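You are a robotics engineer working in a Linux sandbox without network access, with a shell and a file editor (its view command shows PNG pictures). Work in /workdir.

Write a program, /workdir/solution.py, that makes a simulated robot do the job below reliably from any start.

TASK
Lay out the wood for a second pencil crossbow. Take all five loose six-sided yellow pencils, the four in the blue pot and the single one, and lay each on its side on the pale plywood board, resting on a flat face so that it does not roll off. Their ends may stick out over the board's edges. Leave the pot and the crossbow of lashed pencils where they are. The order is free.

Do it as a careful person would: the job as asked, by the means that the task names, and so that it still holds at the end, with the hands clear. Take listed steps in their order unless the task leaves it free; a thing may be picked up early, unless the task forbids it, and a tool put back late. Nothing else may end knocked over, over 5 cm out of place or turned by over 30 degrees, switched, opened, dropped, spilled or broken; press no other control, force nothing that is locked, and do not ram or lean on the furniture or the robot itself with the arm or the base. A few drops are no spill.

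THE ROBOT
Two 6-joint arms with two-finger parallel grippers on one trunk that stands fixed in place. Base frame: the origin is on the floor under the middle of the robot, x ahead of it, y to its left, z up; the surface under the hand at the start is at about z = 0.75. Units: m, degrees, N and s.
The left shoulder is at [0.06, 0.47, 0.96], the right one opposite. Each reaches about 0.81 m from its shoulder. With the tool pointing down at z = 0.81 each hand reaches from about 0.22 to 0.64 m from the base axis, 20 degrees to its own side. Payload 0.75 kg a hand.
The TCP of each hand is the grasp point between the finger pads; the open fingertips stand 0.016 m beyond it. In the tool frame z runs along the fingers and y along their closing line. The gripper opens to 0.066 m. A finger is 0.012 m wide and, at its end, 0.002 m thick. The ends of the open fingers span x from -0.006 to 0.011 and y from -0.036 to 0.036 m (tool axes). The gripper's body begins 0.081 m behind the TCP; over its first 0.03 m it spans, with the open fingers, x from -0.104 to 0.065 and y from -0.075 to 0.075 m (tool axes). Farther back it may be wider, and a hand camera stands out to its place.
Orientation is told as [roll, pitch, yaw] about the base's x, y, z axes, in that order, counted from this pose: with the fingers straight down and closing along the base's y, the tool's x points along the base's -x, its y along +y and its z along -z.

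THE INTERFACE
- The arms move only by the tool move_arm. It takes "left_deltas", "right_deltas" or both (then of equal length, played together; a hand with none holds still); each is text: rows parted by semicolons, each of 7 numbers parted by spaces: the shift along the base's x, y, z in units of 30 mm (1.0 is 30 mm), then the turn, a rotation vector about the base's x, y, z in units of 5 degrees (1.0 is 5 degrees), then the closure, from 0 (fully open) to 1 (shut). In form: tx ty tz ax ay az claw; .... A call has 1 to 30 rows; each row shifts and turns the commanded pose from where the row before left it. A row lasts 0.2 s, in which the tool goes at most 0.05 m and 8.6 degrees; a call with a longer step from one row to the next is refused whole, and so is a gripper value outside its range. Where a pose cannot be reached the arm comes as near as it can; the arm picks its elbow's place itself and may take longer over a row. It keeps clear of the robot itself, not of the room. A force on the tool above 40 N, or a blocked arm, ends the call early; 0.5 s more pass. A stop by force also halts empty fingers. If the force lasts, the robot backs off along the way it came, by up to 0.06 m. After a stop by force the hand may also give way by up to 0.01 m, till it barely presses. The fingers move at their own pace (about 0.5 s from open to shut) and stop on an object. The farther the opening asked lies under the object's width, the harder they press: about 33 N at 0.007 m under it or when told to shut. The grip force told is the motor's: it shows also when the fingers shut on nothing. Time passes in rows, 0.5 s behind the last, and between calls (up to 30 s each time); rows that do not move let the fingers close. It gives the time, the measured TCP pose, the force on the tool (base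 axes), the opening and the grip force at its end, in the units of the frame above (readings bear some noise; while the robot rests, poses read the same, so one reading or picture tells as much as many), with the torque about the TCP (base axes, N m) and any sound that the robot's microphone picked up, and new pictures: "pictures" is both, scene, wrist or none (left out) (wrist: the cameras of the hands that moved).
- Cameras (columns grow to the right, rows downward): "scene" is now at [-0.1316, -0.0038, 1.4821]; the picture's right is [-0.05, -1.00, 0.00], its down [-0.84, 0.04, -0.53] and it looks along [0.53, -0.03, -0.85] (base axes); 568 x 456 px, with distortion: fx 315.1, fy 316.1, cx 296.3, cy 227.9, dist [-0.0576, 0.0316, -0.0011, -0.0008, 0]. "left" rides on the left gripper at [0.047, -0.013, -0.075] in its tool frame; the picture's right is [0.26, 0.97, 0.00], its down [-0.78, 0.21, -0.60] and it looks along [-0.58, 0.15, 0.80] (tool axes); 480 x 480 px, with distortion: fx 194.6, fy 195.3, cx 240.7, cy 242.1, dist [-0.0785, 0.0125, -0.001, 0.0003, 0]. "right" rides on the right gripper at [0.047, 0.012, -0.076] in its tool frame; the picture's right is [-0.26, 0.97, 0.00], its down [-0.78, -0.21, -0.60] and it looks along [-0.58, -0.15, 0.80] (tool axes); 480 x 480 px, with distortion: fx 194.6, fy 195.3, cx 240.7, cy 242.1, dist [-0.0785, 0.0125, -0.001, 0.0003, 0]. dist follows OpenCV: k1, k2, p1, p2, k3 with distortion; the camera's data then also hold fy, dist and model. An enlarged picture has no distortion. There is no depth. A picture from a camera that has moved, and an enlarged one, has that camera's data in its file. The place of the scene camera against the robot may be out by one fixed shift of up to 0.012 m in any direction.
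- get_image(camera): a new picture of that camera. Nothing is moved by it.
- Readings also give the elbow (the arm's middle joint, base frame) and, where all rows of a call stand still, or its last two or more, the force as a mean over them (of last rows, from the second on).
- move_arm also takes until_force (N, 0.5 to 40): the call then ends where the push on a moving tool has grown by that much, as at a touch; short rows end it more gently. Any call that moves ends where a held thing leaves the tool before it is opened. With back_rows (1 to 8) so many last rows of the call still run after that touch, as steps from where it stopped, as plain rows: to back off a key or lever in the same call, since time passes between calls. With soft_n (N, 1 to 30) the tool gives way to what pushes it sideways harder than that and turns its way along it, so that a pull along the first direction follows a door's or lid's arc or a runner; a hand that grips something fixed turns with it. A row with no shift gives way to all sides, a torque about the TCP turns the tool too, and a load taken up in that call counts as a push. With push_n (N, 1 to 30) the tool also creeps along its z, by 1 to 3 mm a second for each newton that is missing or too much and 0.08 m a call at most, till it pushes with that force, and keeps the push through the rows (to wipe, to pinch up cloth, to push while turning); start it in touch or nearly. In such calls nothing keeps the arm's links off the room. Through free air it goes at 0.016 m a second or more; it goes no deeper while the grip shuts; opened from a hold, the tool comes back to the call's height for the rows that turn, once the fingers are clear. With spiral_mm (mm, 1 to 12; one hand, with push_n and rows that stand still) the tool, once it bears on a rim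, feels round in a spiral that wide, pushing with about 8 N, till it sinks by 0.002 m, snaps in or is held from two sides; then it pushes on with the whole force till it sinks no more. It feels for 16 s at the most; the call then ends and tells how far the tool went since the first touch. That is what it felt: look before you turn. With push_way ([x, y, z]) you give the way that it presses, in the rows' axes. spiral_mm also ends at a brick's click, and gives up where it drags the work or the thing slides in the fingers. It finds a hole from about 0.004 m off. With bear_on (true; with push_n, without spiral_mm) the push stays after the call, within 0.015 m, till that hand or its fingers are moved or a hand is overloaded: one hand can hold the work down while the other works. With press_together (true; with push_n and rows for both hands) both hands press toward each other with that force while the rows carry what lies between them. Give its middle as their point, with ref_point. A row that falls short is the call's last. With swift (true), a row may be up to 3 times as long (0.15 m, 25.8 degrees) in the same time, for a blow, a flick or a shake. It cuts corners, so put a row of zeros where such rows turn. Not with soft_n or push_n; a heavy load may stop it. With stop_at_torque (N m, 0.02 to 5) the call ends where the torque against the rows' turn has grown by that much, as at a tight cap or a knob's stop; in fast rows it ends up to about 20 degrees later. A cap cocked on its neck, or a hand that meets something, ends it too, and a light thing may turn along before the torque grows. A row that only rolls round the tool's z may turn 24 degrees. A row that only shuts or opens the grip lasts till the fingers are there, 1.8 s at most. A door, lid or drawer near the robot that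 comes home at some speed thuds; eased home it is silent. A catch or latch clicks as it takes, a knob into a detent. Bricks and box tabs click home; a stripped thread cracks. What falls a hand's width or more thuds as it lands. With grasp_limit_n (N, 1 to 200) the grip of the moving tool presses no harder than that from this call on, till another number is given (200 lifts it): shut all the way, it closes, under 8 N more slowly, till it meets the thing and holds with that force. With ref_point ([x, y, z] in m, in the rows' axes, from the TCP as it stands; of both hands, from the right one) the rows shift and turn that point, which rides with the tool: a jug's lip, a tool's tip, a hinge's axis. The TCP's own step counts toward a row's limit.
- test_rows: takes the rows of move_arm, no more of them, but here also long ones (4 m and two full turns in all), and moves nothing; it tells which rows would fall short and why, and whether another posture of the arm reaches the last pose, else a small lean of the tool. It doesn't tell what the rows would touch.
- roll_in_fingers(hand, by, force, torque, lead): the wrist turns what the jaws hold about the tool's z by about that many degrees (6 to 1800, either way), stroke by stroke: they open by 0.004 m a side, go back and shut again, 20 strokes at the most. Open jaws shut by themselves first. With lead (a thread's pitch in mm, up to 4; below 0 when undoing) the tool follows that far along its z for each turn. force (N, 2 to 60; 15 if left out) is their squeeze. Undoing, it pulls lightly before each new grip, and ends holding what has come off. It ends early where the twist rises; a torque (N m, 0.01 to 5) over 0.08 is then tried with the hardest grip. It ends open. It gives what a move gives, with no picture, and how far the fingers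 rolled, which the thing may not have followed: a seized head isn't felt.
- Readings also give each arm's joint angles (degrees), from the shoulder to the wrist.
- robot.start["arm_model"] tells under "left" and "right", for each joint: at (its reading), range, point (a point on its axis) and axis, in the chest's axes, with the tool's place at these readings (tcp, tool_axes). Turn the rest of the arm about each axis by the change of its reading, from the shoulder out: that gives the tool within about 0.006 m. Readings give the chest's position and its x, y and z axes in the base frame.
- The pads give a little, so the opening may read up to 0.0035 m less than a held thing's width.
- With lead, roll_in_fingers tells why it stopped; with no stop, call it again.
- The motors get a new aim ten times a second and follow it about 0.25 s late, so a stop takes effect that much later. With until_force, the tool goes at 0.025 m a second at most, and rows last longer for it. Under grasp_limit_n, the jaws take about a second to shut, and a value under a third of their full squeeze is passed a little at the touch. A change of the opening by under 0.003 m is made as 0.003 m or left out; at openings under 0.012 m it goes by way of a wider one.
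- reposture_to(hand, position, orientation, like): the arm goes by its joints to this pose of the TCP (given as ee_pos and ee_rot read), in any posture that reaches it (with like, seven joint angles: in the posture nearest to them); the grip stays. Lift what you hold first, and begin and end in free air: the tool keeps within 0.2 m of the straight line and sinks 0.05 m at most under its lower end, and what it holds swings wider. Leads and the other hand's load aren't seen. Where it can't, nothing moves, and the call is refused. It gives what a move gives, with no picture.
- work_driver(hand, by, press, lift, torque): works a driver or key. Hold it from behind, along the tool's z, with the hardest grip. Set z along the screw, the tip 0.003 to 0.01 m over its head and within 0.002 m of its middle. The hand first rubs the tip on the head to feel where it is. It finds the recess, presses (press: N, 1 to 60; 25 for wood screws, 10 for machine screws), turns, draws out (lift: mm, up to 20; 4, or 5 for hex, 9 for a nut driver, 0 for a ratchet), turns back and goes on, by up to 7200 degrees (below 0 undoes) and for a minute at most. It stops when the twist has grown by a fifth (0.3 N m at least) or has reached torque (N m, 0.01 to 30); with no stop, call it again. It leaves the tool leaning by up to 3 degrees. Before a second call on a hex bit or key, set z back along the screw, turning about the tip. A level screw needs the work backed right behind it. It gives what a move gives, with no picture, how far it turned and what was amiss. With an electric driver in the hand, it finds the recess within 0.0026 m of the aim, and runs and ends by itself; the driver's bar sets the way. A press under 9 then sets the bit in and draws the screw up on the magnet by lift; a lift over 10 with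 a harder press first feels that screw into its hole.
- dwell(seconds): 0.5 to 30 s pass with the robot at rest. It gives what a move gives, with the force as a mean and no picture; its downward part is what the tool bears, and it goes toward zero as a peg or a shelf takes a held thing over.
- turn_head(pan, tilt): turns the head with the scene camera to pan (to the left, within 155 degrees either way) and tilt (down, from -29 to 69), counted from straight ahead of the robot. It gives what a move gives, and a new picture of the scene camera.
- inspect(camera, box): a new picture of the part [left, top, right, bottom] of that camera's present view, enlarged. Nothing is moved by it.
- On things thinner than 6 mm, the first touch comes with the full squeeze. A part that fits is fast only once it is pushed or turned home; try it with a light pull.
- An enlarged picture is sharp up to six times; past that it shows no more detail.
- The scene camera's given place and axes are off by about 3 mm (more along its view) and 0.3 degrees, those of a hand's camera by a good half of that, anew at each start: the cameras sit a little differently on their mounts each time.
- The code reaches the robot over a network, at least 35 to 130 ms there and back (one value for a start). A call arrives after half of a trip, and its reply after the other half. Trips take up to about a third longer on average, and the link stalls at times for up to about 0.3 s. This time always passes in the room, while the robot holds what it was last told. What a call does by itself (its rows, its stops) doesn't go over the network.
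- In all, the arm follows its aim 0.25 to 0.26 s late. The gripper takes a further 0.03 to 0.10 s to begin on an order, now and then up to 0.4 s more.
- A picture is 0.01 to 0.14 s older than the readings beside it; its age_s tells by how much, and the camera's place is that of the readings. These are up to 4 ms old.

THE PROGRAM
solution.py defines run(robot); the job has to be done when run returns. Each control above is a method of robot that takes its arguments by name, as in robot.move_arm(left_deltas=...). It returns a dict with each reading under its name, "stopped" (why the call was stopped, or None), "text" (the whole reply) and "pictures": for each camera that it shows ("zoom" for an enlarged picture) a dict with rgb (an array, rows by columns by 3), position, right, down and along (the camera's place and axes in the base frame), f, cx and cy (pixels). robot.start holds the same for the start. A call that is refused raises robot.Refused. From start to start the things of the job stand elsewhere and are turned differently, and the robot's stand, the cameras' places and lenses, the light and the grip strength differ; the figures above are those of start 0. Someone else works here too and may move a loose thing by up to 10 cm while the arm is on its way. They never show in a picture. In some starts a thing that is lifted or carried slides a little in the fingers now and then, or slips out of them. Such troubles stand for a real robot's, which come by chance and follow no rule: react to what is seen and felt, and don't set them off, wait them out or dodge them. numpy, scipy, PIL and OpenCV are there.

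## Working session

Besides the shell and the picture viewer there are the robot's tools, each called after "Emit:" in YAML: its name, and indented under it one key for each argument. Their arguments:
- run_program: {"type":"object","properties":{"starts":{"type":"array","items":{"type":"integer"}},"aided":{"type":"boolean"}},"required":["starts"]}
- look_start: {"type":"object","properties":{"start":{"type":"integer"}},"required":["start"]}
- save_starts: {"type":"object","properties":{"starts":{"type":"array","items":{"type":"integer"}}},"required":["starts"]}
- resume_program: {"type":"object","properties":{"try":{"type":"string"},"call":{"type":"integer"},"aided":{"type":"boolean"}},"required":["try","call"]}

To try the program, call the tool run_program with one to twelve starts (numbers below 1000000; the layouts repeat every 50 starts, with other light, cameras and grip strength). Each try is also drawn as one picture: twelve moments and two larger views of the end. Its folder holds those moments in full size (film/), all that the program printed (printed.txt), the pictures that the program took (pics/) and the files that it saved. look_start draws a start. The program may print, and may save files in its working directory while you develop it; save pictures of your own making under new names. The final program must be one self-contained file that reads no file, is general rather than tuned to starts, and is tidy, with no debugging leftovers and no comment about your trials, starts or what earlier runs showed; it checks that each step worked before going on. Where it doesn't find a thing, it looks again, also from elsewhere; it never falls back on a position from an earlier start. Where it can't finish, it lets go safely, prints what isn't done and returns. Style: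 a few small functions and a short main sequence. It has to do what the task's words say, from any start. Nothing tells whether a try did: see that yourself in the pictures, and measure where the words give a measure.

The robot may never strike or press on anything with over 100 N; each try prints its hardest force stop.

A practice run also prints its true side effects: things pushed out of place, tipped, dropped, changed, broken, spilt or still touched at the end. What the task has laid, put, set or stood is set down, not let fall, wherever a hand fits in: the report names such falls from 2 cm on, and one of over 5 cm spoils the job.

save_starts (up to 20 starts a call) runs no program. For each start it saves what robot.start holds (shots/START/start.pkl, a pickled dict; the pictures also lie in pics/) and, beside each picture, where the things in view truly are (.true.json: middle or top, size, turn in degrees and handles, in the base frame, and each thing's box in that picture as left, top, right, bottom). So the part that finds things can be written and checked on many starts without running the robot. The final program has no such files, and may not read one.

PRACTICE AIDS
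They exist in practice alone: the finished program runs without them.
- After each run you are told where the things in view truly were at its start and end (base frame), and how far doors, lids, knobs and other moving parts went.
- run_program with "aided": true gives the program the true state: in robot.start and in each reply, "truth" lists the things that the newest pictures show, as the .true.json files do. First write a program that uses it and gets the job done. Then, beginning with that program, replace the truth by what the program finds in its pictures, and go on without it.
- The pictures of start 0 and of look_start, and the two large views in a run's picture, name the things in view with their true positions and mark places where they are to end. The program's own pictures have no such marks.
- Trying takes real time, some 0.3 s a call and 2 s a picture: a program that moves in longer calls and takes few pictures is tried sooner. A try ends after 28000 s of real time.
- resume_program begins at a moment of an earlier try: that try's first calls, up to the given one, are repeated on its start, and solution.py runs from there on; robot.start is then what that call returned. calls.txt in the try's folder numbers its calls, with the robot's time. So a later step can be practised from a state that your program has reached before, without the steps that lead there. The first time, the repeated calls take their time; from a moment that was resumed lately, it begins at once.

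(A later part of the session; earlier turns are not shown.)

```bash
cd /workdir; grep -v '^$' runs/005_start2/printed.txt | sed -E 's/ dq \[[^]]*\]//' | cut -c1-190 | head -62
```

```text
[126s #42] calib 
   left [-0.45 -0.37  0.18  1.74  0.04 -0.58] [-1.8 -1.3 -0.5] [-0.23  0.    0.02] 
   right [ 0.27 -0.69  0.66 -1.12 -0.11 -2.66] [-1.4  3.1  2.8] [ 0.18  0.38 -0.03] [-5.3 -1.6 -4.6] [-0.21  0.02  0.11] cpu 1.6
[148s #51] scan cpu 0.7 
   [ 0.326 -0.226  0.836] lean 12.8 err [-1.6  1.2 -4.2] tilt 12 
   [ 0.349 -0.191  0.84 ] lean 8.7 err [ 2.1  0.6 -0.1] tilt 12 
   [ 0.311 -0.176  0.836] lean 13.6 err [-0.3 -2.7 -4.1] tilt 12 
   [ 0.298 -0.209  0.834] lean 17.8 err [ 4.9 -0.9 -6. ] tilt 12
[148s #51] survey [ 0.309  0.021 54.601] [ 0.321 -0.197] board err [-0.6 -0.9] 0.6 pot err [0.9 2.8] potted 4 strays [array([0.331, 0.245, 0.766])] laid []
[180s #62] scan cpu 0.5 
   [0.34  0.249 0.754] lean 89.9 err [ 0.3 -0.8 -0.1] tilt 90
[180s #62] choose left [0.34  0.249 0.754] q [ 33.  31. 108.  10.  54.  26.] held [ 1.1  0.  12.7] [-0.97  0.   -0.26] cost 1.95 row 0 cpu 0.6
[190s #65]    glide off [1.6 0.1 1.1] F [7.9, -3.0, 11.8] w 0.0244
[192s #68]    settle off [1.3 0.2 1.2] F [0.6, 3.2, 10.7] w 0.0244 q [ 33.  31. 108.  10.  54.  26.]
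[195s #70]    glide off [-1.1 -0.3 -4. ] F [-2.5, 2.0, -9.7] w 0.0062
[201s #72]    glide off [0.8 0.7 0.1] F [3.6, -4.1, 5.2] w 0.0062
[201s #72]    settle off [0.8 0.7 0.1] F [3.6, -4.1, 5.2] w 0.0062 q [56. 35. 94. 20. 47. 98.]
[202s #73]    glide off [-0.3  0.8 -0.4] F [2.4, -2.7, 4.2] w 0.0062
[202s #73]    settle off [-0.3  0.8 -0.4] F [2.4, -2.7, 4.2] w 0.0062 q [56. 37. 94. 20. 46. 97.]
[206s #75]    glide off [-0.   0.8 -2.3] F [-3.5, 2.5, -9.3] w 0.0144
[216s #79] survey [ 0.309  0.021 54.601] [ 0.321 -0.197] board err [-0.5 -0.9] 0.6 pot err [1.  2.9] potted 4 strays [] laid [(-0.0, 40.0, 0)]
[216s #79] choose right [ 0.298 -0.209  0.834] q [ 18.  21. 154. 119.  78. -13.] held [-51.1   0.   23.7] [ 0.97  0.   -0.26] cost 2.81 row 0 cpu 0.3
[227s #83]    glide off [ 1.8 -0.4 -0.7] F [-5.8, -3.8, 7.8] w 0.0236
[228s #85]    settle off [ 0.6  0.2 -0.7] F [6.8, 3.4, -8.4] w 0.0236 q [ 18.  21. 154. 119.  78. -13.]
[232s #87]    glide off [-2.1 -0.5 -2.2] F [0.8, -1.2, -11.2] w 0.006
[248s #91]    glide off [ 0.6 -1.9 -0.3] F [-5.1, -13.5, 4.0] w 0.006
[249s #92]    settle off [-0.1  0.4 -0.9] F [-5.9, -14.8, 2.9] w 0.006 q [68. 34. 96. -6. 36. 17.]
[250s #93]    glide off [0.8 0.7 0.4] F [-4.6, -14.1, 6.9] w 0.006
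[250s #93]    settle off [0.8 0.7 0.4] F [-4.6, -14.1, 6.9] w 0.006 q [67. 36. 95. -6. 35. 17.]
[254s #95]    glide off [-0.3  0.1 -1.6] F [6.9, 14.8, -6.6] w 0.014
[284s #106] scan cpu 0.6 
   [ 0.309 -0.177  0.838] lean 14.7 err [-1.6 -3.6 -1.6] tilt 12 
   [ 0.348 -0.194  0.838] lean 9.4 err [-0.9 -0.6 -2.5] tilt 10 
   [ 0.31  -0.187  0.837] lean 32.9 err [-2.1 -3.3  7. ] tilt 32
[284s #106] survey [ 0.31   0.021 54.596] [ 0.325 -0.199] board err [-0.3 -0.8] 0.6 pot err [4.9 0.9] potted 3 strays [] laid [(-0.0, 40.0, 0), (-4.0, 20.0, 1)]
[284s #106] choose right [ 0.348 -0.194  0.838] q [ 13.  29. 119.  82.  80.  41.] held [-51.1   0.   23.7] [ 0.97  0.   -0.26] cost 1.62 row 0 cpu 3.0
[302s #110]    glide off [ 0.9 -0.6 -0.8] F [3.5, 0.3, 4.7] w 0.0242
[302s #110]    settle off [ 0.9 -0.6 -0.8] F [3.5, 0.3, 4.7] w 0.0242 q [ 13.  29. 119.  82.  80.  41.]
[306s #112]    glide off [ 0.5 -0.1 -1.3] F [-1.9, 1.4, -8.1] w 0.0062
[318s #115]    glide off [1.2 0.2 0.7] F [-4.8, -10.2, 4.4] w 0.0062
[318s #115]    settle off [1.2 0.2 0.7] F [-4.8, -10.2, 4.4] w 0.0062 q [65. 34. 97. -5. 35. 14.]
[320s #116]    glide off [ 1.  -0.7  0.7] F [-0.7, -1.7, 7.8] w 0.0062
[320s #116]    settle off [ 1.  -0.7  0.7] F [-0.7, -1.7, 7.8] w 0.0062 q [65. 35. 97. -5. 34. 14.]
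[323s #118]    glide off [-1.4 -1.2 -3.1] F [3.3, 6.4, -6.7] w 0.0142
[351s #129] scan cpu 0.5 
   [ 0.31  -0.176  0.838] lean 14.3 err [-1.4 -2.9 -1.9] tilt 13 
   [ 0.309 -0.184  0.834] lean 30.7 err [-3.   0.7  3.7] tilt 32
[351s #129] survey [ 0.31   0.021 54.815] [ 0.327 -0.199] board err [-0.8 -1.3] 0.8 pot err [5.5 1.1] potted 2 strays [] laid [(-0.0, 40.0, 0), (-4.0, 20.0, 1), (-1.0, -2.0, 0)]
[351s #129] choose right [ 0.31  -0.176  0.838] q [27. 34. 95. 51. 93. 50.] held [-51.1   0.   23.7] [ 0.97  0.   -0.26] cost 4.16 row 0 cpu 1.5
[365s #133]    glide off [1.1 0.1 0.2] F [14.6, 5.3, -5.3] w 0.0242
[365s #133]    settle off [1.1 0.1 0.2] F [14.6, 5.3, -5.3] w 0.0242 q [27. 34. 95. 51. 93. 50.]
[369s #135]    glide off [ 0.2  0.6 -0.8] F [-0.5, -0.3, -8.0] w 0.0058
[380s #138]    glide off [ 0.5 -0.5  0.1] F [-7.2, -11.9, 3.4] w 0.0058
[380s #138]    settle off [ 0.5 -0.5  0.1] F [-7.2, -11.9, 3.4] w 0.0058 q [63. 33. 98. -4. 34. 11.]
[382s #139]    glide off [-0.2 -1.4  0.6] F [-3.3, -6.9, 8.5] w 0.0058
[382s #140]    settle off [0.8 0.3 0.8] F [-1.1, -1.8, 7.3] w 0.0058 q [63. 34. 98. -4. 32. 11.]
[386s #142]    glide off [-0.6  1.9 -1.6] F [7.4, 13.7, -6.9] w 0.0138
[418s #154] scan cpu 0.5 
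   [ 0.309 -0.193  0.827] lean 33.8 err [ 1.8 -2.8 -3.3] tilt 32
[418s #154] survey [ 0.311  0.02  55.147] [ 0.344 -0.21 ] board err [-0.1 -0.9] 0.1 pot err [ 23.  -10.1] potted 1 strays [] laid [(-0.0, 40.0, 0), (-4.0, 20.0, 1), (-2.0, -2.0, -1), (-0.0, 
[418s #154] choose right [ 0.309 -0.193  0.827] q [ 30.  15. 120.  51.  61.  43.] held [-51.1  -0.   23.7] [ 0.97  0.   -0.26] cost 1.53 row 0 cpu 0.1
[431s #158]    glide off [ 0.5 -0.5  0.5] F [2.7, 1.3, 4.8] w 0.0238
```

View /workdir/runs/005_start2/film.png

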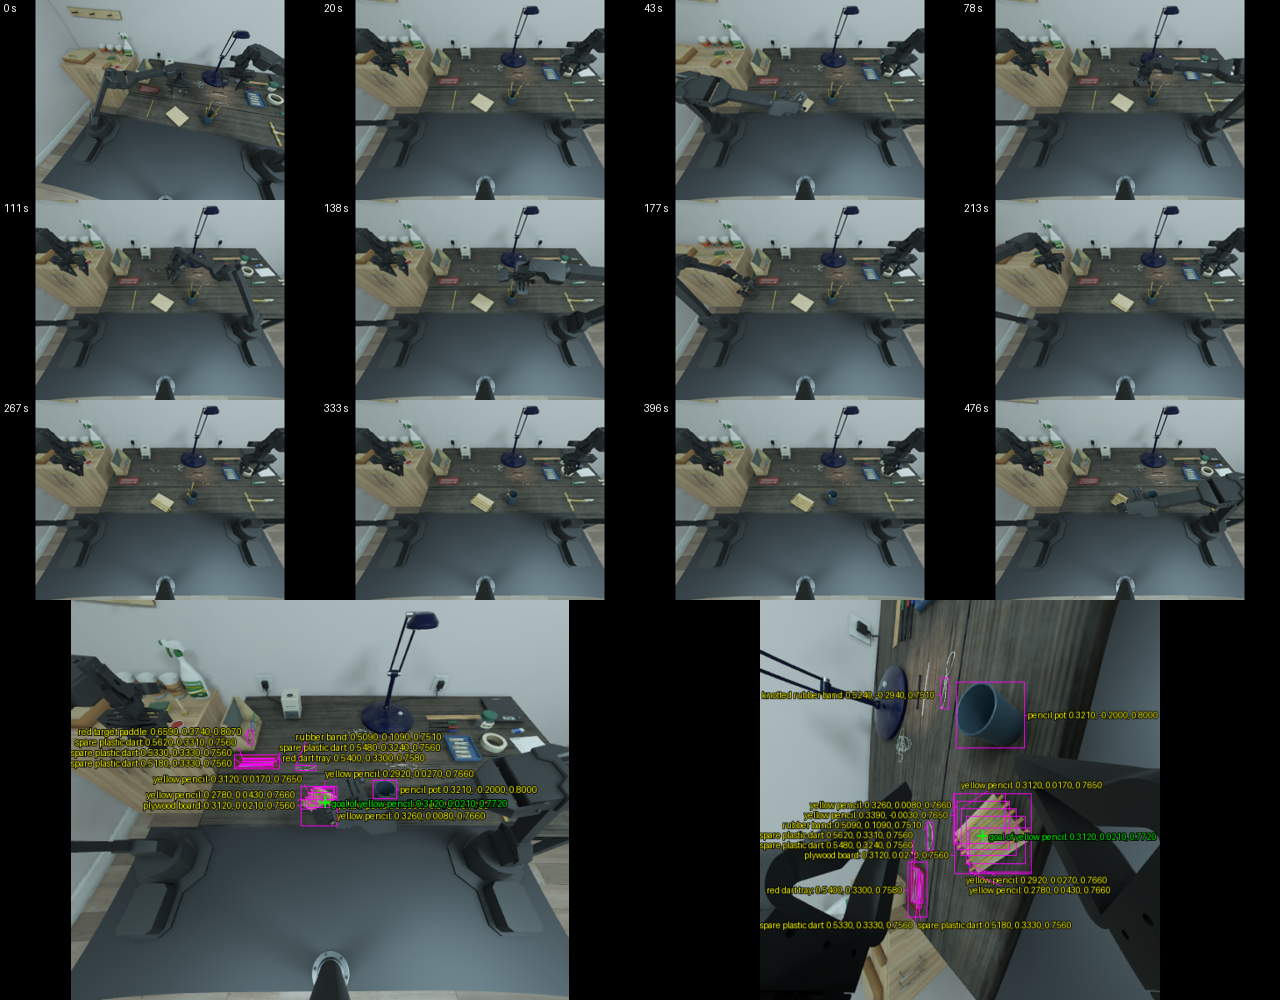

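```bash
cd /workdir && wc -l core.py dbg.py && cat mk.sh
```

```text
  783 core.py
   50 dbg.py
  833 total
#!/bin/sh
cd /workdir; if [ "$1" = dbg ]; then cat core.py dbg.py > solution.py; else cp core.py solution.py; fi; python3 -c "import solution"
```

```bash
cd /workdir && sed -n 1,330p core.py
```

```text
"""Lay the five loose pencils side by side on the plywood board.

Both arms and the scene camera are first calibrated on the board's outline. Then, pencil by
pencil: survey the desk, locate a pencil from several hand-camera views, pick it, lay it down.
Lengths are in metres, angles in degrees.
"""
from collections import namedtuple
from itertools import product

import cv2
import numpy as np
from scipy import ndimage
from scipy.optimize import least_squares, minimize
from scipy.spatial.transform import Rotation

# The things of the job.
COUNT, LENGTH, RADIUS = 5, 0.175, 0.0037
DESK, BOARD_TOP, BOARD_HALF = 0.75, 0.762, np.array([0.075, 0.055])
POT_RADIUS, POT_RIM = 0.037, 0.85
WORK_AREA = (0.16, 0.54, -0.46, 0.46)
SPACING = 0.019

# The robot.
UPPER_ARM, FOREARM, HAND, CRANK = 0.30585, 0.3, 0.1998, 11.227
JOINT_MIN = np.array([-60, -70, 38, -160, 15, -160])
JOINT_MAX = np.array([100, 66, 160, 160, 108, 160])
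PARKED = np.array([0.0, -20, 110, 0, 90, 0])
TOOL_DOWN = np.diag([-1.0, 1, -1])
LINK_TO_TOOL = np.array([[0, 0, 1.0], [0, 1, 0], [-1, 0, 0]])
PLATFORM_EDGE, PLATFORM_TOP, FAR_LIMIT = 0.175, 0.835, 0.58
WIDE, READY, LOOSE, SHUT = 0.066, 0.024, 0.014, 0.0
PINCH = np.array([0.002, 0, 0.0095])
UP = np.array([0, 0, 1.0])

# Spheres (x, y, z, radius) round the hand's bulky parts, in the tool frame, margin included.
HAND_BODY = np.array([(0, y, -0.095, 0.045) for y in (-0.048, 0, 0.048)]
                     + [(-0.08, y, -0.112, 0.042) for y in (-0.012, 0.012)]
                     + [(0.05, 0, -0.083, 0.032), (0, 0, -0.145, 0.05)])

Pencil = namedtuple("Pencil", "centre axis")
Grasp = namedtuple("Grasp", "standoff grip lifted held cost")
Placing = namedtuple("Placing", "hover down spot cost")


class Mishap(Exception):
    """A step did not turn out as planned."""


# ---------------------------------------------------------------- geometry

def norm(v):
    return np.linalg.norm(v, axis=-1)


def unit(v):
    return v / (norm(v)[..., None] + 1e-12)


def euler(order, angles):
    return Rotation.from_euler(order, angles, degrees=True).as_matrix()


def turn(vector):
    return Rotation.from_rotvec(vector, degrees=True).as_matrix()


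def turn_between(a, b):
    return Rotation.from_matrix(b @ a.T).as_rotvec(degrees=True)


def along(pencil, count=2):
    """Points from one end of the pencil to the other."""
    return pencil.centre + np.linspace(-0.5, 0.5, count)[:, None] * LENGTH * pencil.axis


def distance_to(points, a, b):
    share = np.clip((points - a) @ (b - a) / ((b - a) @ (b - a)), 0, 1)
    return norm(points - a - share[..., None] * (b - a))


def gap(pencil, others):
    """Least distance from a pencil's axis to those of the others."""
    return min((distance_to(along(pencil, 60), *along(o)).min() for o in others), default=1.0)


def mismatch(a, b):
    """How far pencil a lies beside pencil b at the worst."""
    return distance_to(along(a, 5)[1:4], *along(b)).max()


def grid(x0, x1, y0, y1, heights, step):
    axes = np.arange(x0, x1, step), np.arange(y0, y1, step), heights
    return np.stack(np.meshgrid(*axes, indexing="ij"), -1).squeeze().astype(np.float32)


def to_board(points, board):
    return (points - [board[0], board[1], 0]) @ euler("z", board[2])


def from_board(points, board):
    return points @ euler("z", board[2]).T + [board[0], board[1], 0]


def outside_board(points, board):
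    """Signed distance from the outline of a board at (x, y, yaw)."""
    return (abs(to_board(points, board)[..., :2]) - BOARD_HALF).max(-1)


# ---------------------------------------------------------------- seeing

def camera_axes(picture):
    return np.column_stack([picture["right"], picture["down"], picture["along"]])


class View:
    """A picture with its camera's pose. Hues count from tint, the board's colour in that camera."""

    def __init__(self, picture, position, axes, tint):
        self.picture, self.position, self.axes = picture, position, axes
        self.rgb = cv2.GaussianBlur(picture["rgb"].astype(np.float32), (0, 0), 0.7) + 4
        r, g, b = np.moveaxis(np.log(self.rgb / tint), -1, 0)
        warmth = (r + g) / 2 - b
        self.pale = self.rgb.min(-1)
        self.blue = np.clip((b - r - 0.4) / 0.3, 0, 1)
        self.yellow = np.clip((warmth - 0.12) / 0.24, 0, 1) * (abs(r - g - 0.07) < 0.13) * (g > -1.9)

    def pixels(self, points):
        pic = self.picture
        x, y, z = np.moveaxis((points - self.position) @ self.axes, -1, 0)
        x, y = x / np.maximum(z, 1e-3), y / np.maximum(z, 1e-3)
        k1, k2, p1, p2, _ = pic.get("dist", np.zeros(5))
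        rr = x * x + y * y
        scale = 1 + rr * (k1 + rr * k2) + 2 * (p1 * y + p2 * x)
        return (pic["cx"] + pic["f"] * (x * scale + p2 * rr),
                pic["cy"] + pic.get("fy", pic["f"]) * (y * scale + p1 * rr))

    def sample(self, image, points):
        return ndimage.map_coordinates(image, self.pixels(points)[::-1], order=1)


def best_fit(score, guess, steps):
    simplex = guess + np.vstack([np.zeros(len(steps)), np.diag(steps)])
    return minimize(lambda x: -score(x), guess, method="Nelder-Mead",
                    options={"initial_simplex": simplex, "maxfev": 200}).x


def board_face(board):
    (a, b), step = BOARD_HALF, 0.002
    return from_board(grid(step / 2 - a, a, step / 2 - b, b, BOARD_TOP, step), board)


def find_board(view):
    """(x, y, yaw) of the palest board-sized patch of the desk, or None."""
    desk = grid(*WORK_AREA, BOARD_TOP, 0.004)
    pale = view.sample(view.pale, desk)
    dark = 1.5 * np.median(pale)
    evidence = np.maximum(view.pale - dark, 0)
    x, y, _ = desk[ndimage.maximum_position(ndimage.gaussian_filter(np.maximum(pale - dark, 0), 11))]

    def score(board):
        return view.sample(evidence, board_face(board)).mean()

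    fits = [best_fit(score, np.array([x, y, yaw]), [0.01, 0.01, 15]) for yaw in (0, 60, 120)]
    board = max(fits, key=score)
    return board if (view.sample(view.pale, board_face(board)) > dark).mean() > 0.3 else None


def find_pot(view):
    """The middle of the blue pot's foot, or None."""
    desk = grid(*WORK_AREA, (DESK + POT_RIM) / 2, 0.004)
    guess = desk[ndimage.maximum_position(ndimage.gaussian_filter(view.sample(view.blue, desk), 8))]
    wall = np.array([(POT_RADIUS * np.cos(a), POT_RADIUS * np.sin(a), z)
                     for a in np.arange(0, 6.28, 0.1) for z in np.linspace(DESK, POT_RIM, 21)])
    evidence = view.blue + 0.5 * view.yellow
    xy = best_fit(lambda p: view.sample(evidence, wall + [*p, 0]).mean(), guess[:2], [0.01, 0.01])
    return np.array([*xy, DESK]) if view.sample(view.blue, wall + [*xy, 0]).mean() > 0.2 else None


def strongest_line(points, weights):
    """The two ends of the best supported unbroken straight run of points."""
    def beside(among, centre, axis):
        return norm(np.cross(among - centre, axis))

    rng = np.random.default_rng(0)
    some = rng.permutation(len(points))[:1500]
    lines = [(a, unit(b - a)) for a, b in rng.choice(points, (600, 2)) if 0.01 < norm(b - a) < LENGTH]
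    if not lines:
        return points[0], points[0] + 0.001
    centre, axis = max(lines, key=lambda line: weights[some] @ (beside(points[some], *line) < RADIUS))
    for _ in range(4):
        near = np.flatnonzero(beside(points, centre, axis) < 1.5 * RADIUS)
        near = near[np.argsort(points[near] @ axis)]
        near = max(np.split(near, 1 + np.flatnonzero(np.diff(points[near] @ axis) > 0.03)), key=len)
        centre = np.average(points[near], axis=0, weights=weights[near])
        spread = points[near] - centre
        axis = np.linalg.eigh(spread.T * weights[near] @ spread)[1][:, -1]
    first, last = np.percentile(spread @ axis, [1, 99])
    return centre + (first - 0.001) * axis, centre + (last + 0.001) * axis


def find_pencils(views, points):
    """The pencils among those points that look yellow in all views, or in all but one."""
    spare = min(1, len(views) - 1)
    yellow = np.empty((len(points), 0))
    for view in views:
        yellow = np.column_stack([yellow, view.sample(view.yellow, points)])
        keep = (yellow < 0.5).sum(1) <= spare
        points, yellow = points[keep], yellow[keep]
    weights, unclaimed, found = (yellow + 0.2).prod(1), yellow >= 0.5, []
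    for _ in range(3 * COUNT):
        left = unclaimed.sum(1) > spare
        if left.sum() < 40:
            break
        low, high = sorted(strongest_line(points[left], weights[left]), key=lambda end: end[2])
        axis, seen = unit(high - low), norm(high - low)
        solid = seen > 0.05 and (distance_to(points[left], low, high) < RADIUS).sum() > 1500 * seen
        unclaimed[distance_to(points, low, high) < 1.5 * RADIUS] = False
        if not solid:
            continue
        found.append(Pencil(high - axis * (LENGTH if axis[2] > 0.3 else seen) / 2, axis))
        for i, view in enumerate(views):
            rays = [unit(p - view.position) for p in (points, low, high)]
            sight = unit(rays[1] + rays[2])
            apart = distance_to(*(ray / (ray @ sight)[..., None] for ray in rays))
            unclaimed[:, i] &= apart * norm(high - view.position) > 1.5 * RADIUS
    return found


def board_outline(view, board):
    """Sight lines, in camera axes, to the outline of the pale patch near the board; its colour."""
    (x, y, _), reach = board, 0.16
    plane = grid(x - reach, x + reach, y - reach, y + reach, BOARD_TOP, 0.0005)
    red = view.sample(view.rgb[..., 0], plane)
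    mask = ((red > 0.68 * np.percentile(red, 95)) * 255).astype(np.uint8)
    mask = cv2.morphologyEx(mask, cv2.MORPH_OPEN, cv2.getStructuringElement(cv2.MORPH_ELLIPSE, (21, 21)))
    contours = cv2.findContours(mask, cv2.RETR_EXTERNAL, cv2.CHAIN_APPROX_NONE)[0]
    if not contours:
        raise Mishap("the board is not in the picture")
    columns, rows = max(contours, key=cv2.contourArea)[::8, 0].T
    inside = plane[mask > 0][::20]
    tint = [np.median(view.sample(view.rgb[..., c], inside)) for c in range(3)]
    return unit(plane[rows, columns] - view.position) @ view.axes, np.array(tint)


class Head:
    """The scene camera. error holds the shift and the turn that correct its given pose."""
    SPREAD = np.array([0.008] * 3 + [0.3] * 3)

    def __init__(self, robot):
        self.robot, self.error, self.tint = robot, np.zeros(6), np.array([190, 195, 165])
        picture = robot.turn_head(pan=0, tilt=57)["pictures"]["scene"]
        corners = np.array(list(product(WORK_AREA[:2], WORK_AREA[2:], [DESK])))
        u, v = View(picture, *self.camera(picture, self.error), self.tint).pixels(corners)
        self.box = [int(u.min()), int(v.min()), int(u.max()), int(v.max())]

    @staticmethod
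    def camera(picture, error):
        return picture["position"] + error[:3], turn(error[3:]) @ camera_axes(picture)

    def look(self):
        picture = self.robot.inspect(camera="scene", box=self.box)["pictures"]["zoom"]
        return View(picture, *self.camera(picture, self.error), self.tint)


# ---------------------------------------------------------------- moving

class Arm:
    """One arm, moved along paths of joint angles.

    error holds six joint offsets (true minus read) and the hand camera's shift and turn.
    """
    SPREAD = np.array([0.7, 0.7, 0.7, 4, 2, 4] + [0.002] * 3 + [0.2] * 3)

    def __init__(self, robot, name):
        self.robot, self.name, self.side = robot, name, 1 if name == "right" else -1
        start = robot.start
        self.shoulder = np.add(start["chest position"], start["arm_model"][name]["point"][1])
        self.error, self.tint = np.zeros(12), np.array([190, 195, 165])
        self.heading, self.trim, self.opening, self.held = np.zeros(6), np.zeros(6), WIDE, None
        self.read(start)
        self.command = self.aim(self.joints)
        place, axes = self.pose(self.reading)
        picture = start["pictures"][name]
        self.mount = axes.T @ (picture["position"] - place), axes.T @ camera_axes(picture)

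    def links(self, q):
        """Elbow, wrist and tool axes for joint angles q."""
        elbow = self.shoulder + UPPER_ARM * euler("ZY", [self.side * q[0], q[1] + CRANK])[:, 2]
        forearm = euler("ZY", [self.side * q[0], q[1] + q[2] - 90])
        axes = forearm @ euler("XYX", [self.side * q[3], q[4], self.side * q[5]]) @ LINK_TO_TOOL
        return elbow, elbow + FOREARM * forearm[:, 0], axes

    def pose(self, q):
        _, wrist, axes = self.links(q)
        return wrist + HAND * axes[:, 2], axes

    def solve(self, place, axes):
        """Joint angles for a tool pose, with the arm stretched out if it is too far."""
        reach = place - HAND * axes[:, 2] - self.shoulder
        span = min(norm(reach), UPPER_ARM + FOREARM - 1e-6)
        swing, rise = np.degrees([np.arctan2(reach[1], reach[0]), np.arcsin(unit(reach)[2])])
        upper, fore = (np.degrees(np.arccos((a * a + span * span - b * b) / (2 * a * span)))
                       for a, b in ((UPPER_ARM, FOREARM), (FOREARM, UPPER_ARM)))
        m = euler("ZY", [swing, fore - rise]).T @ axes @ LINK_TO_TOOL.T
        roll, bend, spin = np.degrees([np.arctan2(m[1, 0], -m[2, 0]), np.arccos(np.clip(m[0, 0], -1, 1)),
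                                       np.arctan2(m[0, 1], m[0, 2])])
        return np.array([self.side * swing, 90 - rise - upper - CRANK, upper + fore + CRANK,
                         self.side * roll, bend, self.side * spin])

    def camera(self, picture, error):
        place, axes = self.pose(picture["joints"] + error[:6])
        return place + axes @ (self.mount[0] + error[6:9]), axes @ turn(error[9:]) @ self.mount[1]

    @property
    def joints(self):
        return self.reading + self.error[:6]

    @property
    def holding(self):
        return self.opening == SHUT and self.width > 0.002

    def read(self, reply):
        axes = euler("xyz", reply[self.name + "_ee_rot"]) @ TOOL_DOWN
        self.reading = self.solve(np.array(reply[self.name + "_ee_pos"]), axes)
        self.width = reply[self.name + "_opening"]

    def aim(self, q):
        """The pose to command so that the joints come to rest at q despite sag and friction."""
        reach = norm((self.links(q)[1] - self.shoulder)[:2])
        sag = np.array([0, 2.92 * reach, 0.35, 0, 0, 0])
```

```bash
cd /workdir && sed -n 331,800p core.py
```

```text
        friction = np.array([0.14, 0.26 + 1.75 * reach, 0.38, 0.19, 0.19, 0.2])
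        return self.pose(q - self.error[:6] - sag + friction * self.heading + self.trim)

    def follow(self, path, pictures="none"):
        """Go through the joint angles of path, one a row."""
        rows, before = [], self.joints
        for q in path:
            self.heading = np.where(abs(q - before) > 0.02, np.sign(q - before), self.heading)
            place, axes = self.aim(q)
            step = [*(place - self.command[0]) / 0.03, *turn_between(self.command[1], axes) / 5]
            rows.append(" ".join(f"{x:.5f}" for x in [*step, 1 - self.opening / WIDE]))
            self.command, before = (place, axes), q
        for first in range(0, len(rows), 30):
            self.send(rows[first:first + 30])
        if abs(self.joints - path[-1]).max() > 4:
            self.command = self.aim(self.joints)
            raise Mishap(f"the {self.name} arm did not arrive")

    def send(self, rows, pictures="none"):
        reply = self.robot.move_arm(**{self.name + "_deltas": ";".join(rows)}, pictures=pictures)
        self.read(reply)
        if reply["stopped"]:
            self.command = self.aim(self.joints)
            raise Mishap(f"the {self.name} arm stopped: {reply['stopped']}")
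        return reply

    def glide(self, goal, step=0.008):
        """Move the tool in a straight line to its pose at the joint angles goal."""
        (p0, r0), (p1, r1) = self.pose(self.joints), self.pose(goal)
        twist = turn_between(r0, r1)
        shares = np.linspace(0, 1, 2 + int(max(norm(p1 - p0) / step, norm(twist) / 4)))[1:]
        self.follow([self.solve(p0 + s * (p1 - p0), turn(s * twist) @ r0) for s in shares])

    def settle(self, goal):
        """Take out what is left between the reading and the goal."""
        for _ in range(3):
            if norm(self.pose(goal)[0] - self.pose(self.joints)[0]) < 0.0015:
                break
            short = goal - self.joints
            self.trim += np.where(short * self.heading > 0, 0.7 * short, 0)
            self.follow([goal])

    def set_opening(self, opening, pictures="none"):
        self.opening = opening
        return self.send([f"0 0 0 0 0 0 {1 - opening / WIDE:.5f}"], pictures)

    def look(self):
        picture = dict(self.set_opening(self.opening, "wrist")["pictures"][self.name], joints=self.reading)
        return View(picture, *self.camera(picture, self.error), self.tint)

    def anchor(self, q):
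        """Command q outright, so that the rows that follow start from a known pose."""
        self.trim = np.zeros(6)
        place, axes = self.aim(q)
        angles = Rotation.from_matrix(axes @ TOOL_DOWN).as_euler("xyz", degrees=True)
        self.read(self.robot.reposture_to(hand=self.name, position=place.tolist(), orientation=angles.tolist(),
                                          like=np.insert(q, 2, 0).tolist()))
        self.command = place, axes


def in_range(*postures):
    return all((JOINT_MIN <= q).all() and (q <= JOINT_MAX).all() for q in postures)


def strain(q):
    """A cost that grows as joints near their limits."""
    return (np.maximum(1 - np.minimum(q - JOINT_MIN, JOINT_MAX - q) / 25, 0) ** 2).sum()


def finger_spheres(opening):
    shape = [(-0.002, 0.001, 0.013, 0.003), (0.006, 0.001, 0.013, 0.003), (0.002, 0.003, 0.002, 0.007),
             (0.002, 0.005, -0.014, 0.013), (0, 0.009, -0.036, 0.021), (0, 0.012, -0.062, 0.032)]
    return np.array([(x, side * (opening / 2 + y), z, r) for x, y, z, r in shape for side in (-1, 1)])


def clearance(arm, q, obstacles, opening, held=None):
    """Least distance from the arm at q, and a pencil it holds, to the room and to capsules."""
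    elbow, wrist, axes = arm.links(q)
    spheres = [HAND_BODY, finger_spheres(opening)]
    if held:
        spheres.append(np.column_stack([along(held, 20), np.full(20, RADIUS)]))
    spheres = np.vstack(spheres)
    centres = np.vstack([wrist + (spheres[:, :3] + [0, 0, HAND]) @ axes.T, np.linspace(wrist, elbow, 7)[:4]])
    radii = np.append(spheres[:, 3], [0.052] * 4)
    x, _, z = centres.T
    room = [z - np.where(radii > 0.03, BOARD_TOP + 0.005, DESK - 0.005), FAR_LIMIT - x,
            np.hypot(np.maximum(x - PLATFORM_EDGE, 0), np.maximum(z - PLATFORM_TOP, 0))]
    return (np.min(room + [distance_to(centres, a, b) - r for a, b, r in obstacles], axis=0) - radii).min()


def route(arm, start, goal, obstacles):
    """A clear path of joint angles; the shoulder raises the arm on the way as far as needed."""
    def room(q):
        return clearance(arm, q, obstacles, arm.opening, arm.held)

    def leg(a, b):
        (p0, r0), (p1, r1) = arm.pose(a), arm.pose(b)
        turned = abs(b - a)
        rows = max(turned[:3].sum() / 3.5, (turned[[0, 3, 4, 5]].sum() + abs((b - a)[1:3].sum())) / 7.5)
        shares = np.cumsum([0.3, 0.7] + [1] * int(max(rows - 1, 0)) + [0.7, 0.3])
        return [a + s * (b - a) for s in shares / shares[-1]] if rows > 0 else []

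    wanted, tried = min(0.025, 0.8 * room(start), 0.8 * room(goal)), []
    for lifts in sorted(product((0, 8, 18, 32), repeat=2), key=sum):
        a, b = (q - [0, lift, 0, 0, 0, 0] for q, lift in zip((start, goal), lifts))
        path = leg(start, a) + leg(a, b) + leg(b, goal)
        shortfall = sum(max(wanted - room(q), 0) for q in path)
        if shortfall == 0:
            return path
        tried.append((shortfall, path))
    return min(tried, key=lambda t: t[0])[1]


def travel(arm, goal, obstacles):
    arm.follow(route(arm, arm.joints, goal, obstacles))


# ---------------------------------------------------------------- planning

def viewpoints(arm, target, obstacles, count, spin_weight=0.0):
    """Postures whose hand camera sees the target, clear of the fingers, from well apart."""
    options = []
    for bearing, tilt, spin in product(range(0, 360, 30), (12, 26, 40, 52), range(0, 360, 45)):
        axes = euler("ZYZ", [bearing, tilt, spin]) @ TOOL_DOWN
        q = arm.solve(target - axes @ [0.03, 0, 0.19], axes)
        if in_range(q) and clearance(arm, q, obstacles, WIDE) > 0.025:
            options.append((q, np.append(axes[:, 2], spin_weight * np.radians(q[3:]))))
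    if len(options) < count:
        raise Mishap(f"the {arm.name} hand cannot look at {target.round(2)}")
    chosen, last = [], arm.joints
    for _ in range(count):
        def merit(option):
            apart = min((norm(option[1] - other[1]) for other in chosen), default=0)
            return min(apart, 0.75 + 2 * spin_weight) - abs(option[0] - last).sum() / 700
        chosen.append(max(options, key=merit))
        last = chosen[-1][0]
    return [q for q, _ in chosen]


def tool_pose(held, pencil, roll, floor, opening):
    """The tool's pose that puts held (tool frame) on pencil, the fingertips not under floor.

    roll turns the tool about the pencil, counted from the steepest approach.
    """
    def frame(axis, toward):
        side = unit(np.cross(toward, axis))
        return np.column_stack([axis, side, np.cross(axis, side)])

    axes = turn(roll * pencil.axis) @ frame(pencil.axis, -UP) @ frame(held.axis, UP).T
    place = pencil.centre - axes @ held.centre
    tips = np.array(list(product((-0.005, 0.008), (-opening / 2 - 0.001, opening / 2 + 0.001), [0.016])))
    return place + UP * max(floor - (place + tips @ axes.T)[:, 2].min(), 0), axes


def holds(offsets):
    """Ways to hold a pencil (in the tool frame) at offsets from its middle, each with a cost."""
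    for offset, slant, way in product(offsets, (0, 15, 30), (1, -1)):
        axis = euler("y", way * slant * (np.sign(offset) or 1)) @ [way, 0, 0]
        yield Pencil(PINCH - offset * axis, axis), (slant / 40) ** 2 + 8 * abs(offset)


def placings(arm, held, spot, obstacles):
    """The ways in which the arm can lay the held pencil on spot."""
    for way, roll in product((1, -1), (0, -10, 10, -20, 20, -30, 30)):
        floor = spot.centre[2] - RADIUS + 0.0005
        place, axes = tool_pose(held, Pencil(spot.centre, way * spot.axis), roll, floor, LOOSE)
        down, hover = arm.solve(place, axes), arm.solve(place + 0.025 * (UP - axes[:, 2]), axes)
        if in_range(down, hover) and min(clearance(arm, q, obstacles, LOOSE, held) for q in (down, hover)) > 0:
            yield Placing(hover, down, spot, (roll / 18) ** 2 + strain(down))


def grasps(arm, held, pencil, lift, obstacles):
    """The ways in which the arm can take pencil so that it is held as given."""
    for roll in range(0, 360, 15) if pencil.axis[2] > 0.3 else (0, -12, 12):
        place, axes = tool_pose(held, pencil, roll, along(pencil)[0, 2] - RADIUS - 0.001, SHUT)
        postures = [arm.solve(p, axes) for p in (place - 0.045 * axes[:, 2], place, place + lift)]
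        if in_range(*postures):
            room = min(clearance(arm, q, obstacles, READY) for q in np.linspace(*postures[:2], 3))
            if room > 0:
                actual = Pencil(axes.T @ (pencil.centre - place), held.axis)
                awkward = abs(roll) / 8 if pencil.axis[2] <= 0.3 else 0
                yield Grasp(*postures, actual, 0.01 / (room + 0.002) + awkward + max(map(strain, postures)))


def cheapest(options):
    return min(options, key=lambda option: option.cost, default=None)


def plan_grasp(arm, pencil, lift, spot, obstacles):
    """The best grasp from which the arm can go on to lay the pencil on spot, or None."""
    options = []
    for held, cost in holds([0.055] if pencil.axis[2] > 0.3 else [0, -0.03, 0.03, -0.06, 0.06]):
        placing = cheapest(placings(arm, held, spot, obstacles))
        for grasp in grasps(arm, held, pencil, lift, obstacles) if placing else ():
            way = abs(placing.hover - grasp.lifted).sum() / 400
            options.append(grasp._replace(cost=grasp.cost + cost + placing.cost + way))
    return cheapest(options)


# ---------------------------------------------------------------- the job

class Job:
    """What is known of the desk, and the steps of the work."""

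    def __init__(self, robot):
        self.arms = [Arm(robot, "left"), Arm(robot, "right")]
        self.head = Head(robot)
        self.board = self.pot = self.scene = self.row_turn = None
        self.potted = None               # pencils in the pot; None while that is unknown
        self.laid, self.strays = [], []  # lying pencils: done, and still to be laid
        self.set_down = []               # where pencils were set down, in the board's frame

    def nearest_arms(self, point):
        return sorted(self.arms, key=lambda arm: norm(arm.shoulder - point))

    def obstacles(self, without=None):
        """Capsules (end, end, radius) round the arms' bases, the pot and the pencils."""
        found = [(arm.shoulder - 0.12 * UP, arm.shoulder - 0.03 * UP, 0.09) for arm in self.arms]
        if self.pot is not None:
            for angle in range(0, 360, 30):
                foot = self.pot + euler("z", angle)[:, 0] * (POT_RADIUS - 0.005)
                found.append((foot, foot + (POT_RIM - DESK - 0.005) * UP, 0.01))
            if self.potted is None:
                found.append((self.pot + 0.1 * UP, self.pot + 0.13 * UP, 0.075))
        return found + [(*along(p), RADIUS + 0.004 * p.axis[2]) for p in self.others(without)]

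    def others(self, pencil):
        known = self.laid + self.strays + (self.potted or [])
        return [p for p in known if p is not pencil]

    def park(self, arm):
        travel(arm, PARKED, self.obstacles())
        arm.anchor(PARKED)

    def look_round(self, arm, target, count, spin_weight=0.0):
        arm.set_opening(WIDE)
        views = []
        for q in viewpoints(arm, target, self.obstacles(), count, spin_weight):
            travel(arm, q, self.obstacles())
            views.append(arm.look())
        return views

    def locate(self):
        """Find the board and the pot with the scene camera."""
        self.scene = self.head.look()
        board, pot = find_board(self.scene), find_pot(self.scene)
        if board is None or pot is None:
            raise Mishap("the board or the pot is not to be seen")
        if self.board is not None:
            board[2] -= 180 * round((board[2] - self.board[2]) / 180)
            if norm(pot - self.pot) > 0.008:
                self.potted = None
        self.board, self.pot = board, pot

    def calibrate(self):
        """Fit the errors of both arms and of the scene camera to views of the board's outline."""
        self.locate()
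        shots = []
        for arm in self.arms:
            shots += [(arm, v) for v in self.look_round(arm, np.array([*self.board[:2], BOARD_TOP]), 5, 0.4)]
            self.park(arm)
        shots.append((self.head, self.head.look()))
        outlines = [board_outline(view, self.board) for _, view in shots]
        cameras = self.arms + [self.head]
        spread = np.concatenate([camera.SPREAD for camera in cameras] + [[0.03, 0.03, 5]])

        def unpack(x):
            *errors, shift = np.split(x * spread, np.cumsum([len(c.SPREAD) for c in cameras]))
            return dict(zip(cameras, errors)), self.board + shift

        def misses(x):
            errors, board = unpack(x)
            for (camera, view), (rays, _) in zip(shots, outlines):
                position, axes = camera.camera(view.picture, errors[camera])
                rays = rays @ axes.T
                yield outside_board(position + rays * (BOARD_TOP - position[2]) / rays[:, 2:], board)

        x = np.zeros(len(spread))
        for scale in (0.02, 0.003, 0.0007):
            x = least_squares(lambda x: np.append(np.arctan(np.concatenate(list(misses(x))) / scale), x), x).x
        if max(np.median(abs(miss)) for miss in misses(x)) > 0.0012:
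            raise Mishap("the views of the board do not agree")
        for camera, error in unpack(x)[0].items():
            camera.error = error
            camera.tint = np.median([o[1] for shot, o in zip(shots, outlines) if shot[0] is camera], axis=0)

    def scan(self, arm, target):
        """The pencils round target, from three views of the hand camera and the scene camera's."""
        (x, y, _), reach = target, 0.11
        space = grid(x - reach, x + reach, y - reach, y + reach, np.arange(DESK - 0.004, DESK + 0.19, 0.002), 0.002)
        space = space[(norm(space[..., :2] - self.pot[:2]) > POT_RADIUS) | (space[..., 2] > POT_RIM - 0.01)]
        return find_pencils(self.look_round(arm, target, 3) + [self.scene], space)

    def survey(self):
        """Sort the pencils that the scene camera sees lying into laid ones and strays."""
        self.locate()
        if self.potted is None:
            arm = self.nearest_arms(self.pot)[0]
            found = self.scan(arm, self.pot + 0.13 * UP)
            self.potted = [p for p in found if along(p)[1, 2] > POT_RIM - 0.02]
        plane = grid(*WORK_AREA, BOARD_TOP + RADIUS, 0.0015).reshape(-1, 3)
        for pencil in self.potted:
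            eye, ends = self.scene.position, along(pencil)
            shadow = eye + (ends - eye) * (BOARD_TOP + RADIUS - eye[2]) / (ends - eye)[:, 2:]
            plane = plane[distance_to(plane, *shadow) > 0.012]
        lying = find_pencils([self.scene], plane)
        flat = [p for p in lying if outside_board(p.centre, self.board) < -0.006
                and gap(p, [o for o in lying if o is not p]) > RADIUS]
        self.laid = []
        for ends in self.set_down:
            a, b = from_board(ends, self.board)
            expected = Pencil((a + b) / 2, unit(b - a))
            flat.sort(key=lambda p: mismatch(p, expected))
            if flat and mismatch(flat[0], expected) < 0.014:
                self.laid.append(flat.pop(0))
        self.strays = [p for p in lying if not any(p is done for done in self.laid)]

    def row(self, yaw):
        """Five places side by side on the board, the one farthest from the pot's arm first."""
        axis, across, _ = euler("z", self.board[2] + yaw).T
        middle = np.array([*self.board[:2], BOARD_TOP + RADIUS])
        across *= np.sign(across @ (self.nearest_arms(self.pot)[0].shoulder - middle))
        return [Pencil(middle + SPACING * (i - (COUNT - 1) / 2) * across, axis) for i in range(COUNT)]

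    def row_cost(self, yaw):
        arm, obstacles = self.nearest_arms(self.pot)[0], self.obstacles()
        return max(min((cost + placing.cost for held, cost in holds([0.055])
                        for placing in placings(arm, held, spot, obstacles)), default=100)
                   for spot in self.row(yaw)[1::3]) + yaw / 90

    def free_spots(self, pencil=None):
        """Free places on the board; after them places on the desk that both arms reach."""
        if self.row_turn is None or not self.laid:
            self.row_turn = min((0, 90), key=self.row_cost)
        others = self.others(pencil)
        for least, spot in product((0.016, 0.012), self.row(self.row_turn)):
            nudged = (Pencil(spot.centre + d * np.cross(UP, spot.axis), spot.axis)
                      for d in (0, -0.002, 0.002, -0.004, 0.004, -0.006, 0.006))
            yield from [s for s in nudged if gap(s, others) > least][:1]
        for x, y in product((0.3, 0.36), (0, -0.06, 0.06, -0.12, 0.12, -0.2, 0.2)):
            spot = Pencil(np.array([x, y, DESK + RADIUS]), np.array([1.0, 0, 0]))
            if gap(spot, others) > 0.025 and outside_board(along(spot, 20), self.board).min() > 0.02:
                yield spot

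    def way_out(self, pencil):
        """The shift that lifts a pencil free: out of the pot without dragging on its wall."""
        foot = along(pencil)[0]
        if pencil.axis[2] < 0.3 or norm((foot - self.pot)[:2]) > POT_RADIUS + 0.005:
            return 0.05 * UP
        at_rim = foot + pencil.axis * (POT_RIM - foot[2]) / pencil.axis[2]
        return (at_rim - foot) * [0.4, 0.4, 0] + (POT_RIM - DESK + 0.02) * UP

    def choose(self, pencils):
        """An arm, one of the pencils and a grasp from which it can be laid down."""
        plans = []
        for pencil in pencils:
            obstacles, lift = self.obstacles(pencil), self.way_out(pencil)
            for spot, arm in product(self.free_spots(pencil), self.nearest_arms(pencil.centre)):
                grasp = plan_grasp(arm, pencil, lift, spot, obstacles)
                if grasp:
                    plans.append((arm, pencil, grasp))
                    break
        if not plans:
            raise Mishap("no pencil can be reached")
        return min(plans, key=lambda plan: plan[2].cost)

    def examine(self, stray):
        """A stray pencil's exact pose, from close by."""
        arm = self.nearest_arms(stray.centre)[0]
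        self.make_way(arm)
        found = self.scan(arm, stray.centre)
        pencil = min(found, key=lambda p: mismatch(stray, p), default=None)
        if pencil is None or mismatch(stray, pencil) > 0.04:
            raise Mishap("the pencil is no longer where it was seen")
        self.strays = [pencil if p is stray else p for p in self.strays]
        return pencil

    def make_way(self, working=None):
        for arm in self.arms:
            if arm is not working and abs(arm.joints - PARKED).max() > 5:
                self.park(arm)

    def pick(self, arm, pencil, grasp):
        self.make_way(arm)
        arm.opening = READY
        travel(arm, grasp.standoff, self.obstacles())
        view = arm.look()
        pinched = pencil.centre + pencil.axis * ((PINCH - grasp.held.centre) @ grasp.held.axis)
        stretch = pinched + np.linspace(-0.02, 0.02, 15)[:, None] * pencil.axis
        if view.sample(view.yellow, stretch).mean() < 0.6:
            raise Mishap("the pencil is not in front of the fingers")
        arm.glide(grasp.grip)
        arm.settle(grasp.grip)
        arm.set_opening(SHUT)
        if not arm.holding:
            raise Mishap("the fingers shut on nothing")
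        place, axes = arm.pose(arm.joints)
        arm.held = Pencil(axes.T @ (pencil.centre - place) * [1, 0, 1], unit(axes.T @ pencil.axis * [1, 0, 1]))
        self.strays = [p for p in self.strays if p is not pencil]
        self.potted = [p for p in self.potted if p is not pencil]
        arm.glide(grasp.lifted, 0.012)

    def lay(self, arm):
        obstacles = self.obstacles()
        options = (cheapest(placings(arm, arm.held, spot, obstacles)) for spot in self.free_spots())
        placing = next(filter(None, options), None)
        if placing is None:
            raise Mishap("there is no place to lay the pencil")
        travel(arm, placing.hover, obstacles)
        arm.trim[:] = 0
        near = placing.down + 0.2 * (placing.hover - placing.down)
        arm.glide(near)
        arm.settle(near)
        arm.glide(placing.down, 0.003)
        arm.settle(placing.down)
        arm.set_opening(LOOSE)
        arm.held = None
        self.set_down.append(to_board(along(placing.spot), self.board))
        arm.glide(placing.hover, 0.005)

    def back_off(self):
        for arm in self.arms:
            if not arm.holding and abs(arm.joints - PARKED).max() > 5:
                arm.held = None
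                arm.set_opening(max(arm.opening, LOOSE))
                place, axes = arm.pose(arm.joints)
                arm.glide(arm.solve(place - 0.04 * axes[:, 2], axes))


def run(robot):
    job = Job(robot)
    for arm in job.arms:
        job.park(arm)
    job.calibrate()
    for _ in range(2 * COUNT):
        try:
            job.make_way()
            job.survey()
            if not job.strays and not job.potted:
                break
            from_pot = not job.strays
            arm, pencil, grasp = job.choose(job.potted if from_pot else [job.examine(job.strays[0])])
            job.pick(arm, pencil, grasp)
            job.lay(arm)
            job.make_way()
            if from_pot:
                job.potted = None
        except Mishap as mishap:
            print(mishap)
            job.back_off()
            job.make_way()
            job.potted = None
    print(f"{len(job.laid)} of {COUNT} pencils lie on the board")
```

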